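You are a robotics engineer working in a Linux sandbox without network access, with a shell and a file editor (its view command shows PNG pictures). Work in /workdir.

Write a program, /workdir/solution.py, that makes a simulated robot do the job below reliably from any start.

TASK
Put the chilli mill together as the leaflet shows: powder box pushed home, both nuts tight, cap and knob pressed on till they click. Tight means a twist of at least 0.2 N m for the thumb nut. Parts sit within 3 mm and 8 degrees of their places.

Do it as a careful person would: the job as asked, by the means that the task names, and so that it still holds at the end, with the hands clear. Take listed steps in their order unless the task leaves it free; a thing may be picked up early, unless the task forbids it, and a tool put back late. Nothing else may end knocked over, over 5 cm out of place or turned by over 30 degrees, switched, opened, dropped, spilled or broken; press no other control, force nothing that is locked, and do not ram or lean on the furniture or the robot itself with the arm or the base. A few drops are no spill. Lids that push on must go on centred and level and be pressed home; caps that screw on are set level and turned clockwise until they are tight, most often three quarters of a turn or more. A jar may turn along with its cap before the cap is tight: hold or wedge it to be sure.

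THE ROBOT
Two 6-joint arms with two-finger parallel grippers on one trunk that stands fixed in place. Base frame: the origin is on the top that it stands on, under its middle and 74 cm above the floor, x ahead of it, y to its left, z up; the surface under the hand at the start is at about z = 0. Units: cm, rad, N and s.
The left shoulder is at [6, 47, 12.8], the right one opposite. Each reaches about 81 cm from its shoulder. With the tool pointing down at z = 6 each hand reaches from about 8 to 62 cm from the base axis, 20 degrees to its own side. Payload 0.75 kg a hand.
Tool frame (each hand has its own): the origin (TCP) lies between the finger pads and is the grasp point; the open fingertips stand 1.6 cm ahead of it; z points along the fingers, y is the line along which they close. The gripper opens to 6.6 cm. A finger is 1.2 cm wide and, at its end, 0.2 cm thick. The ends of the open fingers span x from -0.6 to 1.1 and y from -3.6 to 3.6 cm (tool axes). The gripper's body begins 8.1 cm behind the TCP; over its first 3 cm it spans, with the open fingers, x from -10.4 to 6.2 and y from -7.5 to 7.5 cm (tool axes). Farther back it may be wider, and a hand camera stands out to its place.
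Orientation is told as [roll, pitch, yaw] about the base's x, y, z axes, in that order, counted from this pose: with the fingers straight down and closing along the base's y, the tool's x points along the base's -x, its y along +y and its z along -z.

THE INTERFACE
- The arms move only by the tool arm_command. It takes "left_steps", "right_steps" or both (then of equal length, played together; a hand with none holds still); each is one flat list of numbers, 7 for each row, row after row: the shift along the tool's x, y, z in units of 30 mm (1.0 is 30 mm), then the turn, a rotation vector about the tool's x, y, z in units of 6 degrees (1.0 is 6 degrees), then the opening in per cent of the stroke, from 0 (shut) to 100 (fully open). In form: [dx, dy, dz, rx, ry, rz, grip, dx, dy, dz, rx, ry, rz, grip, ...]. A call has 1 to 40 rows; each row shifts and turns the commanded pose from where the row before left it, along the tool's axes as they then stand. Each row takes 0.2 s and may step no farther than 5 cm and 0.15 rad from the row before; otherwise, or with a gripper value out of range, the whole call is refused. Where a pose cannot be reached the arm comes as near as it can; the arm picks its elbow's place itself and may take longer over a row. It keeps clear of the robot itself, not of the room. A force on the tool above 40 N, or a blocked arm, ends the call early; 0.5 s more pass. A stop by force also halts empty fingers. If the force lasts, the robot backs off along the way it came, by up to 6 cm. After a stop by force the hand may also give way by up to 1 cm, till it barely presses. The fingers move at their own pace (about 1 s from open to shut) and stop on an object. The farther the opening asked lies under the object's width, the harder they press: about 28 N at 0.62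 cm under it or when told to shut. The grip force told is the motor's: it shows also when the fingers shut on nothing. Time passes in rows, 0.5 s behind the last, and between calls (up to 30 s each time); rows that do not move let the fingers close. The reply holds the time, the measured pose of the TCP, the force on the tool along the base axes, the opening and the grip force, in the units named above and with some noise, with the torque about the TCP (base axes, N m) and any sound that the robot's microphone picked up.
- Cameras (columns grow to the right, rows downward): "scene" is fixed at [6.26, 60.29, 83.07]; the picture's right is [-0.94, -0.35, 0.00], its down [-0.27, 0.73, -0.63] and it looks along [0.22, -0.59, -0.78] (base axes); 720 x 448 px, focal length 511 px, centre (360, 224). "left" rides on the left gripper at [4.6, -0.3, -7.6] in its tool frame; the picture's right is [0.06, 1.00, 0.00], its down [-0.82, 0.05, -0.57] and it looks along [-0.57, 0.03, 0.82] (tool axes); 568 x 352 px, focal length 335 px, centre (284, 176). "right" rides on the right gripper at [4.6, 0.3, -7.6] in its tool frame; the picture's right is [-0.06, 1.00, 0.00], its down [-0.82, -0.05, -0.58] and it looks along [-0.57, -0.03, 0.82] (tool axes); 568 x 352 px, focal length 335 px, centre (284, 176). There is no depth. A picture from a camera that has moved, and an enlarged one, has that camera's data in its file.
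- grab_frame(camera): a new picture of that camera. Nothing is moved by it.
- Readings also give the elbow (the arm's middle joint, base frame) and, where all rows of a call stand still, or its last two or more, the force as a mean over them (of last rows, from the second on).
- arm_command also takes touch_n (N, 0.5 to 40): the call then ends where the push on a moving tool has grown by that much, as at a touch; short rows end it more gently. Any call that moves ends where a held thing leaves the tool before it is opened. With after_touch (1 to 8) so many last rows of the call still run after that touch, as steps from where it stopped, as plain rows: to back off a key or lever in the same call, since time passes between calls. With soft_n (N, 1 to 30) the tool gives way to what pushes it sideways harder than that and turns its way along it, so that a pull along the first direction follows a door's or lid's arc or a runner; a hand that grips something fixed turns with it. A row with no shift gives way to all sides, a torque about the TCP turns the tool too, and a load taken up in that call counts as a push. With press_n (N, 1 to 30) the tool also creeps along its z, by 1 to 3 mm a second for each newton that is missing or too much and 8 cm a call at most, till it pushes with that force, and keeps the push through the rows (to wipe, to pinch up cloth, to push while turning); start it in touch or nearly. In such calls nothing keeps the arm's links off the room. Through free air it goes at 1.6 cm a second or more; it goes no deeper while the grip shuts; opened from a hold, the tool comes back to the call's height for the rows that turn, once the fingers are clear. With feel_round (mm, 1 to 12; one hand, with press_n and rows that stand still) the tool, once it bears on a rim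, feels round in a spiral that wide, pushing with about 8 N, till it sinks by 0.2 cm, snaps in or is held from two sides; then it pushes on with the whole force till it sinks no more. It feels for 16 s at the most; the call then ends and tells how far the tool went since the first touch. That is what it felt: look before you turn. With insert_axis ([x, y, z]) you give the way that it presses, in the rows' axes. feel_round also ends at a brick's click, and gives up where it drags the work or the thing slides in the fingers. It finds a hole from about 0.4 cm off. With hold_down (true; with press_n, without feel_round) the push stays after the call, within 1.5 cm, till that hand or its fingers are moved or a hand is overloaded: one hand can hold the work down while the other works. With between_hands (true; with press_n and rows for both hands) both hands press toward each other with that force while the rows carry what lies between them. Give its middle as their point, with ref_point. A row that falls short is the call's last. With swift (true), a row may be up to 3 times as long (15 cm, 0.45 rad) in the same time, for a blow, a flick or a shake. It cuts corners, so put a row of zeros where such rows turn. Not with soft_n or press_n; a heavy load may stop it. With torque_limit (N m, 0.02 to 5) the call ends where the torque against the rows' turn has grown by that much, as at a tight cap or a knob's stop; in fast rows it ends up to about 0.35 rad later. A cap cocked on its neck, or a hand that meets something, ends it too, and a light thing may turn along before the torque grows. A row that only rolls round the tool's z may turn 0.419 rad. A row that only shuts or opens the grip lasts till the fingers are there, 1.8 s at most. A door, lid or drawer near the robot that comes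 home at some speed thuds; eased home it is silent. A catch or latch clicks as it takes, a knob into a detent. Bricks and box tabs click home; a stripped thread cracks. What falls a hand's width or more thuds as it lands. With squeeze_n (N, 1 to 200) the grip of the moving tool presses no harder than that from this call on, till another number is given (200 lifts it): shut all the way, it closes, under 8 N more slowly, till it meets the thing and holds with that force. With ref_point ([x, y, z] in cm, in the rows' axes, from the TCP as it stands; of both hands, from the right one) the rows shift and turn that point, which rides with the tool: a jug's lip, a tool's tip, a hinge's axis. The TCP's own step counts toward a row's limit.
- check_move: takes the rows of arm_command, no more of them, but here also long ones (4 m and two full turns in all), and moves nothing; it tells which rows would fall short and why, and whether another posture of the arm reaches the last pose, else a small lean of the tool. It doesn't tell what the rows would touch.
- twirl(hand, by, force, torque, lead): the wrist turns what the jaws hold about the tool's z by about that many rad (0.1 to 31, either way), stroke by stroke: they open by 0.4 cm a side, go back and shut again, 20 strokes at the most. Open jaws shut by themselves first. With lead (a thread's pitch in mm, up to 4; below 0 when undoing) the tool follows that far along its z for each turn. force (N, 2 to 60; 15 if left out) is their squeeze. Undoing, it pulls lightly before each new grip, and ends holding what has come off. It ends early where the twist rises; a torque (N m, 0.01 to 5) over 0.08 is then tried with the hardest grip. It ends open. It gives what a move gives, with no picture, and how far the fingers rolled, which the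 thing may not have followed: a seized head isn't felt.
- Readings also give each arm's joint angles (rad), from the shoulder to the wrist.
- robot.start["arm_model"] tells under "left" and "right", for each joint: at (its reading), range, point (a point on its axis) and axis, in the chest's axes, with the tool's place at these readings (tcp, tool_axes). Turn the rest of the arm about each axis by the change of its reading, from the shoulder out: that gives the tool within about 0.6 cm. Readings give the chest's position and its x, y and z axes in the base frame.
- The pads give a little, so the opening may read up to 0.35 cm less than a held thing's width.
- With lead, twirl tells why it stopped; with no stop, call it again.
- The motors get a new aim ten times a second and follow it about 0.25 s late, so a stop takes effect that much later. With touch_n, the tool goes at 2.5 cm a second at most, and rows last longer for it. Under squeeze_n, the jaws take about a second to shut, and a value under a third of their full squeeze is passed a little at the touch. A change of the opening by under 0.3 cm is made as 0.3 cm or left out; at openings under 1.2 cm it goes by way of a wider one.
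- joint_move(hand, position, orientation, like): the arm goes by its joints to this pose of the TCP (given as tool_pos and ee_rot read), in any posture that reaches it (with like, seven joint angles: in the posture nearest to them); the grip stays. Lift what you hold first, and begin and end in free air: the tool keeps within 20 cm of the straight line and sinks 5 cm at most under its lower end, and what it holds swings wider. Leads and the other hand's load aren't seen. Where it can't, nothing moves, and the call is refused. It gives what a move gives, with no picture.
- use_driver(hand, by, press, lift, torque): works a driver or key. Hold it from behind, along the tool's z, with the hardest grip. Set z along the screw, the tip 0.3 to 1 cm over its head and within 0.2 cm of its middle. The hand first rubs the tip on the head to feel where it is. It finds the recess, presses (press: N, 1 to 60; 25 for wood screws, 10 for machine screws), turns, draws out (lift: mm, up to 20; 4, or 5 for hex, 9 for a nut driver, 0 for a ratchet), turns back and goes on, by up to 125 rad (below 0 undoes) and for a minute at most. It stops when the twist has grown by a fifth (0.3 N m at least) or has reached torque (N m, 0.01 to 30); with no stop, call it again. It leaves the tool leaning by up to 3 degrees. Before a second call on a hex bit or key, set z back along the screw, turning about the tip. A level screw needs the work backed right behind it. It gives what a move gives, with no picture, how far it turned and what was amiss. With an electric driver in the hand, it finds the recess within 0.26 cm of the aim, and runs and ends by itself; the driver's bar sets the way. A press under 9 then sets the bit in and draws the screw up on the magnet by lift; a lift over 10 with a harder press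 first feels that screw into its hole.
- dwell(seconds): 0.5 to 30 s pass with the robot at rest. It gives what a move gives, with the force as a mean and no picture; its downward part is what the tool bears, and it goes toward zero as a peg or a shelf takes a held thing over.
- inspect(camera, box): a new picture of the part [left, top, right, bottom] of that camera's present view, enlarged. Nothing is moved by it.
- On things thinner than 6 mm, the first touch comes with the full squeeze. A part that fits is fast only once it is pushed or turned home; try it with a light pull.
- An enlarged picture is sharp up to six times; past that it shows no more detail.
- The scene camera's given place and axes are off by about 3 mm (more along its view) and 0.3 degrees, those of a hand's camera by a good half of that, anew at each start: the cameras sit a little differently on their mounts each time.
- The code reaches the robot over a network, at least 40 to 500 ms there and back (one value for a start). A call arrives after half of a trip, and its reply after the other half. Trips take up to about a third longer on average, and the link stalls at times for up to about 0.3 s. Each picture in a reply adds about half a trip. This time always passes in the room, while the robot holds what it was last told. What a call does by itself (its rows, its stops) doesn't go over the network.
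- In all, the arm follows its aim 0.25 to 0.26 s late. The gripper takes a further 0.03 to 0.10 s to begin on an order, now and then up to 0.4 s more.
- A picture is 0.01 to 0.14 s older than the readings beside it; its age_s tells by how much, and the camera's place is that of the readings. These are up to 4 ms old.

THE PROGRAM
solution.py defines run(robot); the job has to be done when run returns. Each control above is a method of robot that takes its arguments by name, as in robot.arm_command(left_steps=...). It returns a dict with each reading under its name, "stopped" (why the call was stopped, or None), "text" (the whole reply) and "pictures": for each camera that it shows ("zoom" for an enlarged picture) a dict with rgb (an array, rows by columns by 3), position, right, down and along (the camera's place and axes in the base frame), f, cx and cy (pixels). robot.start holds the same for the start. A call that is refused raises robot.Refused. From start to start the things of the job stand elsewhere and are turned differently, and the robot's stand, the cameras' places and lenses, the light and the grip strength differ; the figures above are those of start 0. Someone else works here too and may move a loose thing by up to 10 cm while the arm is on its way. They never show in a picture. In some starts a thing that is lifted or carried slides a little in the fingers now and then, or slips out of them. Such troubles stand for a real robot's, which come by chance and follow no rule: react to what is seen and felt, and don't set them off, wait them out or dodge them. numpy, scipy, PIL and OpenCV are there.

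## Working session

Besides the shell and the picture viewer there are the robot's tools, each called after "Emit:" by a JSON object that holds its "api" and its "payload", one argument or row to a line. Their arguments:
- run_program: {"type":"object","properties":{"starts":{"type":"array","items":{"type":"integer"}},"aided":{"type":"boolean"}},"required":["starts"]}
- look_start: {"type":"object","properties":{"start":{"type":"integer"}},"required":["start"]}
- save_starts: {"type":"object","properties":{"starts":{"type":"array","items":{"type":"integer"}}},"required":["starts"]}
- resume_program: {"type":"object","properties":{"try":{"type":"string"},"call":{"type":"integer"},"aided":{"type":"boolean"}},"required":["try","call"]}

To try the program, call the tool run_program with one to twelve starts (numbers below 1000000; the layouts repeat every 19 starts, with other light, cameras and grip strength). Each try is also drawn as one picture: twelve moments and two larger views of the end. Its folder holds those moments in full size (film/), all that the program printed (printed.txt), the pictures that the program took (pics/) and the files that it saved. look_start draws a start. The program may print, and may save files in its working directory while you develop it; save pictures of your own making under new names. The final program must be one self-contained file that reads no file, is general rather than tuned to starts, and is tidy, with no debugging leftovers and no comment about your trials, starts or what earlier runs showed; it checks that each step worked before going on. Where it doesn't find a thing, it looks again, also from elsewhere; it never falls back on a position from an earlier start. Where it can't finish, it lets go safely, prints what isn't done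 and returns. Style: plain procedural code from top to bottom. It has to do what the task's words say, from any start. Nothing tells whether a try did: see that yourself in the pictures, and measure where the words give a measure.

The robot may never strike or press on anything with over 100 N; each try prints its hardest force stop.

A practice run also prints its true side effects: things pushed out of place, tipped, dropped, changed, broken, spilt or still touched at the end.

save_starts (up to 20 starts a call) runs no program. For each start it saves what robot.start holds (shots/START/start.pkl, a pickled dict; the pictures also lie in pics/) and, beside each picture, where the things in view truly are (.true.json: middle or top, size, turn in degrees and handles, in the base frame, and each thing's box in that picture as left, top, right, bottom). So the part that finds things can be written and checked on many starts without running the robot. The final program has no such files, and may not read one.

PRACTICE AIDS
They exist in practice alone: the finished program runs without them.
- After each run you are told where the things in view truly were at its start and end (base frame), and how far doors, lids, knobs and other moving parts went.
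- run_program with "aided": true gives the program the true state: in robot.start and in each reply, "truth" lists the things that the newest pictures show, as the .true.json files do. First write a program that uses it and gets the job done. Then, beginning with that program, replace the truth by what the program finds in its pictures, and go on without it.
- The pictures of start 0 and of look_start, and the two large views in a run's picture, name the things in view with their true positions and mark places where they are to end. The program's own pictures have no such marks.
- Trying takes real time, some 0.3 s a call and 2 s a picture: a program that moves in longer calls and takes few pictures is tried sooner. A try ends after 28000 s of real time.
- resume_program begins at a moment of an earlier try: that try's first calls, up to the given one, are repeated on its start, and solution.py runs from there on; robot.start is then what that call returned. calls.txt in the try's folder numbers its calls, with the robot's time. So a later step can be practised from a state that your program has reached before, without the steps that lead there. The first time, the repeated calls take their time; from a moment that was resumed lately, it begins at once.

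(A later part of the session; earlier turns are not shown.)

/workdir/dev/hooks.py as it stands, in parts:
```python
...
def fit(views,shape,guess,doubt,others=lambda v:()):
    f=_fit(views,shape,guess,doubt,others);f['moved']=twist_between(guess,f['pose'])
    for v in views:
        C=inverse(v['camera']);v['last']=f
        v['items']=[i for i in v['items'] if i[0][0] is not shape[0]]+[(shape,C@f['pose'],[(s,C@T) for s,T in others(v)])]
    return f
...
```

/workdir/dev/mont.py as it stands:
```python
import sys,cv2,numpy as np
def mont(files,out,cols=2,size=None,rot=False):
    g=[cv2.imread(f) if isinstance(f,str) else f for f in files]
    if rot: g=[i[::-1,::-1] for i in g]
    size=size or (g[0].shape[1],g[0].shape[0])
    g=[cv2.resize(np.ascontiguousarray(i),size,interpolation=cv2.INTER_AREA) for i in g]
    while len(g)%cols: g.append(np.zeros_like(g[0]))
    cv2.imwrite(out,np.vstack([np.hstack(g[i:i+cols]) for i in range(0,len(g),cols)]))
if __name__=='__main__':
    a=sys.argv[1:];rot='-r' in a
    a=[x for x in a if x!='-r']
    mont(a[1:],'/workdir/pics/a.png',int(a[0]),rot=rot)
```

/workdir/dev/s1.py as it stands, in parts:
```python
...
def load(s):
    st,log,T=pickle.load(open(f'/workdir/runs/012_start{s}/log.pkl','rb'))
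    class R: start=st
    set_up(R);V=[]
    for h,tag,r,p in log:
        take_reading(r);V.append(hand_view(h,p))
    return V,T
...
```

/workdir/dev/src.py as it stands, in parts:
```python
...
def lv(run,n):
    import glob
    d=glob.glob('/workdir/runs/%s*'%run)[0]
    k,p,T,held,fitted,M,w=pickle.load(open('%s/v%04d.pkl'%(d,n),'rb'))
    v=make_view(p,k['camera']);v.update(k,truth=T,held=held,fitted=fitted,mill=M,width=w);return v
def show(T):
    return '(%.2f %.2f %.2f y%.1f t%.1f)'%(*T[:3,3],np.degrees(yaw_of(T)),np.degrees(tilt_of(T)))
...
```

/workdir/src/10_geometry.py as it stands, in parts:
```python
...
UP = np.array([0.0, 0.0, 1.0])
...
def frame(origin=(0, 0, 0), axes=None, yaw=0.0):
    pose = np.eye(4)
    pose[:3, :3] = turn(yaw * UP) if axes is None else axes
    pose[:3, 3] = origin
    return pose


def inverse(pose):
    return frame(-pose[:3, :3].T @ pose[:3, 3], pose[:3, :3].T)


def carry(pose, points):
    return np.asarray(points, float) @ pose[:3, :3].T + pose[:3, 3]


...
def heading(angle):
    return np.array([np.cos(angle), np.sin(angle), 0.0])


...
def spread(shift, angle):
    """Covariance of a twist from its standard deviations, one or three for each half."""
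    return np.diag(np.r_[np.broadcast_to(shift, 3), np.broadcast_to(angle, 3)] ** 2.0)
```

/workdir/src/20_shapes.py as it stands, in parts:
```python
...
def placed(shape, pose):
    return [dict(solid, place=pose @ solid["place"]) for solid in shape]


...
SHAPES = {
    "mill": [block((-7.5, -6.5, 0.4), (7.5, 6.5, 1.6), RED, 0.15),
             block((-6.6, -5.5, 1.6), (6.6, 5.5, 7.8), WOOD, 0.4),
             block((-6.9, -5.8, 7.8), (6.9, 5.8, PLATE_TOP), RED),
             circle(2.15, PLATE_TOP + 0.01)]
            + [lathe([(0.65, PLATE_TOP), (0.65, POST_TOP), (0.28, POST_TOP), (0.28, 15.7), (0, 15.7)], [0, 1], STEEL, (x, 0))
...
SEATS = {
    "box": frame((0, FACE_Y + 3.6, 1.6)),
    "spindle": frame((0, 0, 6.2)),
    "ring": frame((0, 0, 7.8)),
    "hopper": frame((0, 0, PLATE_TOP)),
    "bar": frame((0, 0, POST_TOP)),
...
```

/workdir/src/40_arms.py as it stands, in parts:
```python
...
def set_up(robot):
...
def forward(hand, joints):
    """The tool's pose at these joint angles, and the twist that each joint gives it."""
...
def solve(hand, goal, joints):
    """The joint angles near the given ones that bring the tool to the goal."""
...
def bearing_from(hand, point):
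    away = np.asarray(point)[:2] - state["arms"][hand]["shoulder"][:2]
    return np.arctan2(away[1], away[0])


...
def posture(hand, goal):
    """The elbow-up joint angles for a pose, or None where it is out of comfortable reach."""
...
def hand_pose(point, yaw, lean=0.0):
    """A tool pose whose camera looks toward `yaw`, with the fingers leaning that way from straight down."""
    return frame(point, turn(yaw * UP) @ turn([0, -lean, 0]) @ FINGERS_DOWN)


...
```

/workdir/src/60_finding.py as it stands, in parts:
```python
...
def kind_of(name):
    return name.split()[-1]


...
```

```bash
cd /workdir/dev && cat > f5.py <<'E'
from src import *
class R: pass
r=R();r.start=pickle.load(open('/workdir/shots/0/start.pkl','rb'));set_up(r)
for M in (frame((19,0,0),yaw=np.pi),frame((18,-3,0),yaw=2.8),frame((20,4,0),yaw=3.25)):
    mid=carry(M,(0,7,18.7));b=bearing_from('right',mid)
    top=hand_pose(mid+9*UP-5*heading(b),b);q0=posture('right',top)
    P=hand_pose(top[:3,3],b,np.pi/2)@frame(yaw=np.pi/2)
    q=solve('right',P,[q0[0],0,2.2,0,-1,1.57]);print(q0,q)
    print(np.array([[(forward('right',q0+s*(q-q0))[0][:3,3]-mid)@heading(b),forward('right',q0+s*(q-q0))[0][2,3]] for s in np.linspace(0,1,9)]).T)
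E
python3 f5.py; cat > f6.py <<'E'
from src import *
def pair(run,n):
    vs=[]
    for m in (n-1,n):
        v=lv(run,m);M=v['mill'];sh=SHAPES['mill']+[s for k,T in v['fitted'].items() if k!='box' or 'ring' in v['fitted'] or 1 for s in placed(SHAPES[kind_of(k)],T)]
        f=fit([v],sh,M,spread(.3,.012));v['camera']=inverse(f['pose'])@v['camera'];vs.append(v)
    return vs,[(SHAPES['mill']+[s for k,T in v['fitted'].items() if k!='box' for s in placed(SHAPES[kind_of(k)],T)],np.eye(4))]
if __name__=='__main__':
  for run,n in (('049_start4',167),('049_start13',99),('049_start14',94),('049_start0',132),('049_start8',268)):
    vs,o=pair(run,n)
    for d in (spread(.2,.025),spread((.05,.5,.02),(.004,.004,.01))):
        f=fit(vs,SHAPES['box'],SEATS['box'],d,lambda v:o);print(run,show(f['pose']),'%.2f'%f['share'],end=' | ')
    print()
  for run,n in (('049_start14',175),('049_start4',255),('049_start13',179)):
    vs,o=pair(run,n)
    for d in (spread(.2,.025),spread((.25,.25,.6),(.13,.13,.1))):
        f=fit(vs,SHAPES['ring'],SEATS['ring'],d,lambda v:o);print(run,show(f['pose']),'%.2f'%f['share'],end=' | ')
    print()
E
python3 f6.py
```

```text
[ 1.26  0.05  1.34  0.    1.75 -0.  ] [ 1.26 -0.51  2.57 -0.   -0.49  1.57]
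[[-5.   -2.85 -1.09  0.15  0.75  0.6  -0.37 -2.23 -5.  ]
 [27.7  26.05 24.98 24.48 24.48 24.91 25.67 26.64 27.7 ]]
[ 1.32 -0.06  1.48  0.    1.72 -0.  ] [ 1.32 -0.66  2.66 -0.   -0.43  1.57]
[[-5.   -3.1  -1.52 -0.39  0.17  0.06 -0.81 -2.48 -5.  ]
 [27.7  26.13 25.13 24.67 24.7  25.13 25.85 26.75 27.7 ]]
[ 1.25  0.22  1.12  0.    1.8  -0.  ] [ 1.25 -0.34  2.45 -0.   -0.54  1.57]
[[-5.   -2.54 -0.55  0.82  1.46  1.27  0.16 -1.92 -5.  ]
 [27.7  26.03 24.93 24.4  24.37 24.79 25.56 26.57 27.7 ]]
049_start4 (0.08 -2.07 1.76 y-0.4 t0.5) 0.50 | 049_start4 (-0.01 -1.89 1.60 y-0.0 t0.1) 0.43 | 
049_start13 (0.10 -2.11 1.82 y-0.5 t0.4) 0.60 | 049_start13 (0.00 -1.89 1.60 y-0.0 t0.1) 0.49 | 
049_start14 (0.02 -2.17 1.91 y0.0 t0.4) 0.49 | 049_start14 (-0.00 -1.89 1.60 y0.1 t0.1) 0.45 | 
049_start0 (0.04 -2.16 1.84 y0.1 t0.4) 0.46 | 049_start0 (-0.00 -1.89 1.60 y0.0 t0.1) 0.50 | 
049_start8 (-0.01 -2.12 1.79 y0.0 t0.3) 0.60 | 049_start8 (0.00 -1.88 1.59 y-0.1 t0.1) 0.59 | 
049_start14 (-0.03 0.17 7.94 y-0.0 t1.3) 0.39 | 049_start14 (-0.01 -0.08 8.19 y-0.0 t12.4) 0.70 | 
049_start4 (0.02 -0.00 7.79 y-0.0 t0.9) 0.60 | 049_start4 (0.02 -0.01 7.79 y-0.0 t1.0) 0.61 | 
049_start13 (0.06 0.03 7.79 y-0.0 t1.0) 0.66 | 049_start13 (0.06 0.00 7.78 y-0.0 t0.4) 0.58 | 
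```

```bash
cd /workdir && ls && wc -l src/*.py dev/hooks.py && cat build.sh && cat src/00_head.py src/10_geometry.py src/20_shapes.py
```

```text
__pycache__
build.sh
dev
pics
runs
shots
solution.py
src
start0
    5 src/00_head.py
   82 src/10_geometry.py
  109 src/20_shapes.py
  329 src/30_vision.py
  285 src/40_arms.py
  104 src/50_calib.py
  228 src/60_finding.py
  111 src/65_mill.py
  230 src/70_taking.py
  115 src/75_fitting.py
  198 src/80_steps.py
   58 src/90_run.py
  132 dev/hooks.py
 1986 total
#!/bin/bash
# usage: build.sh [dev files...]   (no arguments: the clean program)
cd /workdir
cat src/*.py > solution.py
if [ $# -gt 0 ]; then cat dev/hooks.py >> solution.py; for f in "$@"; do cat dev/$f >> solution.py; done; fi
python3 -m py_compile solution.py && wc -l solution.py
import cv2
import numpy as np
from scipy.interpolate import CubicSpline
from scipy.spatial.transform import Rotation

# ---------------------------------------------------------------- geometry

UP = np.array([0.0, 0.0, 1.0])


def turn(vector):
    return Rotation.from_rotvec(vector).as_matrix()


def turn_of(matrix):
    return Rotation.from_matrix(matrix).as_rotvec()


def frame(origin=(0, 0, 0), axes=None, yaw=0.0):
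    pose = np.eye(4)
    pose[:3, :3] = turn(yaw * UP) if axes is None else axes
    pose[:3, 3] = origin
    return pose


def inverse(pose):
    return frame(-pose[:3, :3].T @ pose[:3, 3], pose[:3, :3].T)


def carry(pose, points):
    return np.asarray(points, float) @ pose[:3, :3].T + pose[:3, 3]


def shifted(pose, shift):
    return frame(shift) @ pose


def twisted(pose, twist):
    """The pose shifted by twist[:3] and turned about its own origin by twist[3:]."""
    return frame(pose[:3, 3] + twist[:3], turn(twist[3:]) @ pose[:3, :3])


def twist_between(first, second):
    return np.r_[second[:3, 3] - first[:3, 3], turn_of(second[:3, :3] @ first[:3, :3].T)]


def yaw_of(pose):
    return np.arctan2(pose[1, 0] - pose[0, 1], pose[0, 0] + pose[1, 1])


def tilt_of(pose):
    return np.arccos(np.clip(abs(pose[2, 2]), 0, 1))


def wrap(angle, period=2 * np.pi):
    return (angle + period / 2) % period - period / 2


def heading(angle):
    return np.array([np.cos(angle), np.sin(angle), 0.0])


def unit(vector):
    return vector / (np.linalg.norm(vector, axis=-1, keepdims=True) + 1e-12)


def cross_matrix(v):
    return np.array([[0, -v[2], v[1]], [v[2], 0, -v[0]], [-v[1], v[0], 0]])


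def square_up(axes):
    u, _, v = np.linalg.svd(axes)
    return u @ v


def lever(arm):
    """Maps a twist about one point to the same motion told about a point `arm` farther on."""
    matrix = np.eye(6)
    matrix[:3, 3:] = -cross_matrix(arm)
    return matrix


def spread(shift, angle):
    """Covariance of a twist from its standard deviations, one or three for each half."""
    return np.diag(np.r_[np.broadcast_to(shift, 3), np.broadcast_to(angle, 3)] ** 2.0)


# ---------------------------------------------------------------- the parts, in cm, each in its own frame

# Tints: the least step in lightness, redness and yellowness that a material makes against plain ground.
STEEL = (0, 0, 0)
RED = (0, 0.5, 0)
BRASS = (0, 0, 0.4)
WOOD = (0, 0.2, 0)
BLACK = (-0.4, 0, 0)
CREAM = (0.3, 0, 0)


def block(low, high, tint, weight=1.0, foot=True):
    corners = np.array([low, high], float)
    return {"corners": corners, "place": np.eye(4), "middle": corners.mean(0), "tint": tint, "weight": weight, "foot": foot}


def lathe(profile, rims, tint, at=(0, 0), weight=1.0, smooth=False):
    """A turned solid: (radius, height) points up its outside and down its inside; `rims` are the sharp ones."""
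    profile = np.array(profile, float)
    solid = {"profile": profile, "rims": list(rims), "place": frame((*at, 0)), "middle": profile[:, 1].mean() * UP,
             "tint": tint, "weight": weight}
    if smooth:
        outside = profile[:profile[:, 1].argmax() + 1]
        length = np.r_[0, np.cumsum(np.linalg.norm(np.diff(outside, axis=0), axis=1))]
        solid["curve"] = CubicSpline(length, outside)(np.linspace(0, length[-1], 400))
    return solid


def circle(radius, height, at=(0, 0), weight=1.0):
    return lathe([(radius, height)], [0], STEEL, at, weight)


def placed(shape, pose):
    return [dict(solid, place=pose @ solid["place"]) for solid in shape]


POST_X, POST_TOP, PLATE_TOP, FACE_Y, PIN_X = 5.6, 13.85, 8.6, -5.5, 7.0
TRAY_FLOOR, TRAY_RIM = 0.4, 1.4

SHAPES = {
    "mill": [block((-7.5, -6.5, 0.4), (7.5, 6.5, 1.6), RED, 0.15),
             block((-6.6, -5.5, 1.6), (6.6, 5.5, 7.8), WOOD, 0.4),
             block((-6.9, -5.8, 7.8), (6.9, 5.8, PLATE_TOP), RED),
             circle(2.15, PLATE_TOP + 0.01)]
            + [lathe([(0.65, PLATE_TOP), (0.65, POST_TOP), (0.28, POST_TOP), (0.28, 15.7), (0, 15.7)], [0, 1], STEEL, (x, 0))
               for x in (-POST_X, POST_X)],
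    "tray": [block((-14, -15.5, 0.0), (14, 15.5, 1.2), CREAM)],
    "box": [block((-3.6, -3.6, 0), (3.6, 5.8, 0.4), WOOD, 0.0),
            block((-3.6, -3.6, 0), (-3.2, 5.8, 3.5), WOOD),
            block((3.2, -3.6, 0), (3.6, 5.8, 3.5), WOOD),
            block((-3.6, 5.4, 0), (3.6, 5.8, 3.5), WOOD),
            block((-3.6, -3.6, 0), (3.6, -3.15, 3.5), WOOD, 0.3),
            block((-4.2, -4.2, 0), (4.2, -3.55, 3.97), (-0.3, 0.2, 0)),
            *placed([lathe([(0.48, 0), (0.48, 0.8), (0.89, 0.9), (0.89, 1.75), (0.7, 1.95), (0, 1.95)], [3, 4], BRASS)],
                    frame((0, -4.2, 2.05), turn([np.pi / 2, 0, 0])))],
    "spindle": [lathe([(0.4, 0), (0.4, 1.6)], [], STEEL, weight=0.0),
                lathe([(0, 1.6), (1.42, 1.6), (1.3, 2.3), (0.62, 3.7), (0, 3.7)], [1], BLACK),
                lathe([(0.45, 3.7), (0.45, 10.4), (0, 10.4)], [0, 1], STEEL),
                block((-0.31, -0.31, 10.4), (0.31, 0.31, 12.0), STEEL),
                lathe([(0.29, 12.0), (0.29, 13.3), (0.2, 13.4), (0, 13.4)], [1], STEEL)],
    "ring": [lathe([(2.1, 0), (2.1, 2.1), (1.57, 2.1), (1.6, 0)], [0, 1, 2, 3], BLACK)],
    "hopper": [lathe([(2.5, 0), (2.5, 1.2), (2.95, 1.8), (3.46, 2.4), (3.81, 3.2), (4.05, 4.0), (4.25, 4.8), (4.05, 4.8),
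                      (3.6, 3.2), (3.2, 2.4), (2.2, 1.3), (2.2, 0)], [0, 6, 7], BRASS)],
    "bar": [block((-6.7, -1.2, 0), (6.7, 1.2, 0.7), RED), circle(0.49, 0.71)]
           + [circle(0.35, 0.71, (x, 0)) for x in (-POST_X, POST_X)],
    "nut": [lathe([(0.7, 0), (0.7, 0.4), (1.3, 0.4), (1.3, 1.35), (1.25, 1.4), (0.32, 1.4), (0.32, 0)], [2, 3, 5], BRASS)],
    "spacer": [lathe([(0.95, 0), (0.95, 1.95), (0.5, 1.95)], [0, 1], STEEL),
               lathe([(0.5, 1.95), (0.5, 0), (0, 0)], [0], BLACK)],
    "crank": [block((-1.1, -1, 0), (1.1, 1, 1.55), BLACK),
              block((1.1, -1, 0.1), (8.0, 1, 0.68), BLACK),
              block((-0.34, -0.34, 1.55), (0.34, 0.34, 1.56), BLACK, 0.6),
              lathe([(0.35, 0.68), (0.35, 2.62), (0.27, 2.7), (0, 2.7)], [1], STEEL, (PIN_X, 0))],
    "cap": [lathe([(0.9, 0), (0.9, 0.7), (0.9, 1.3), (0.8, 1.7), (0.5, 1.9), (0, 2.0)], [0], STEEL, smooth=True)],
    "knob": [lathe([(0.93, 0), (0.85, 0.5), (0.91, 1), (1.07, 1.5), (1.25, 2), (1.34, 2.5), (1.23, 3), (0.85, 3.37), (0, 3.5)],
                   [0], WOOD, smooth=True)],
}
SHAPES["stand"] = [block((-2.5, -2.5, -0.4), (2.5, 2.5, 1.6), WOOD)] + SHAPES["spindle"]

# Paints: bounds on lightness, redness and yellowness, counted from the tray's, and the share of a part that has them.
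RED_PAINT = ((-9, 0.45, -0.2), (9, 9, 0.3), 0.4)
BRASS_PAINT = ((-9, 0.05, 0.45), (9, 0.8, 9), 0.5)
WOOD_PAINT = ((-9, 0.12, 0.08), (9, 0.45, 0.45), 0.6)
PAINTS = {
    "mill": RED_PAINT, "bar": RED_PAINT, "hopper": BRASS_PAINT, "nut": BRASS_PAINT,
    "box": WOOD_PAINT, "stand": WOOD_PAINT, "knob": WOOD_PAINT,
    "tray": ((-0.6, -0.1, -0.1), (0.6, 0.1, 0.1), 0.5),
    "spindle": ((-9, -0.14, -0.2), (9, 0.14, 0.12), 0.4),
    "ring": ((-1.4, -0.14, -0.2), (-0.3, 0.08, 0.03), 0.6),
    "spacer": ((-0.45, -0.1, -0.08), (0.6, 0.08, 0.08), 0.5),
    "crank": ((-9, -0.14, -0.2), (-0.65, 0.12, 0.1), 0.6),
    "cap": ((-0.2, -0.18, -0.3), (9, 0.03, -0.055), 0.1),
}

# Where each part belongs, in the mill's frame: its front is -y and the crank points to the back.
SEATS = {
    "box": frame((0, FACE_Y + 3.6, 1.6)),
    "spindle": frame((0, 0, 6.2)),
    "ring": frame((0, 0, 7.8)),
    "hopper": frame((0, 0, PLATE_TOP)),
    "bar": frame((0, 0, POST_TOP)),
    "first nut": frame((-POST_X, 0, POST_TOP + 0.7)),
    "second nut": frame((POST_X, 0, POST_TOP + 0.7)),
    "spacer": frame((0, 0, POST_TOP + 0.7)),
    "crank": frame((0, 0, 16.6), yaw=np.pi / 2),
    "cap": frame((0, 0, 18.15)),
    "knob": frame((0, PIN_X, 17.3)),
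}
```

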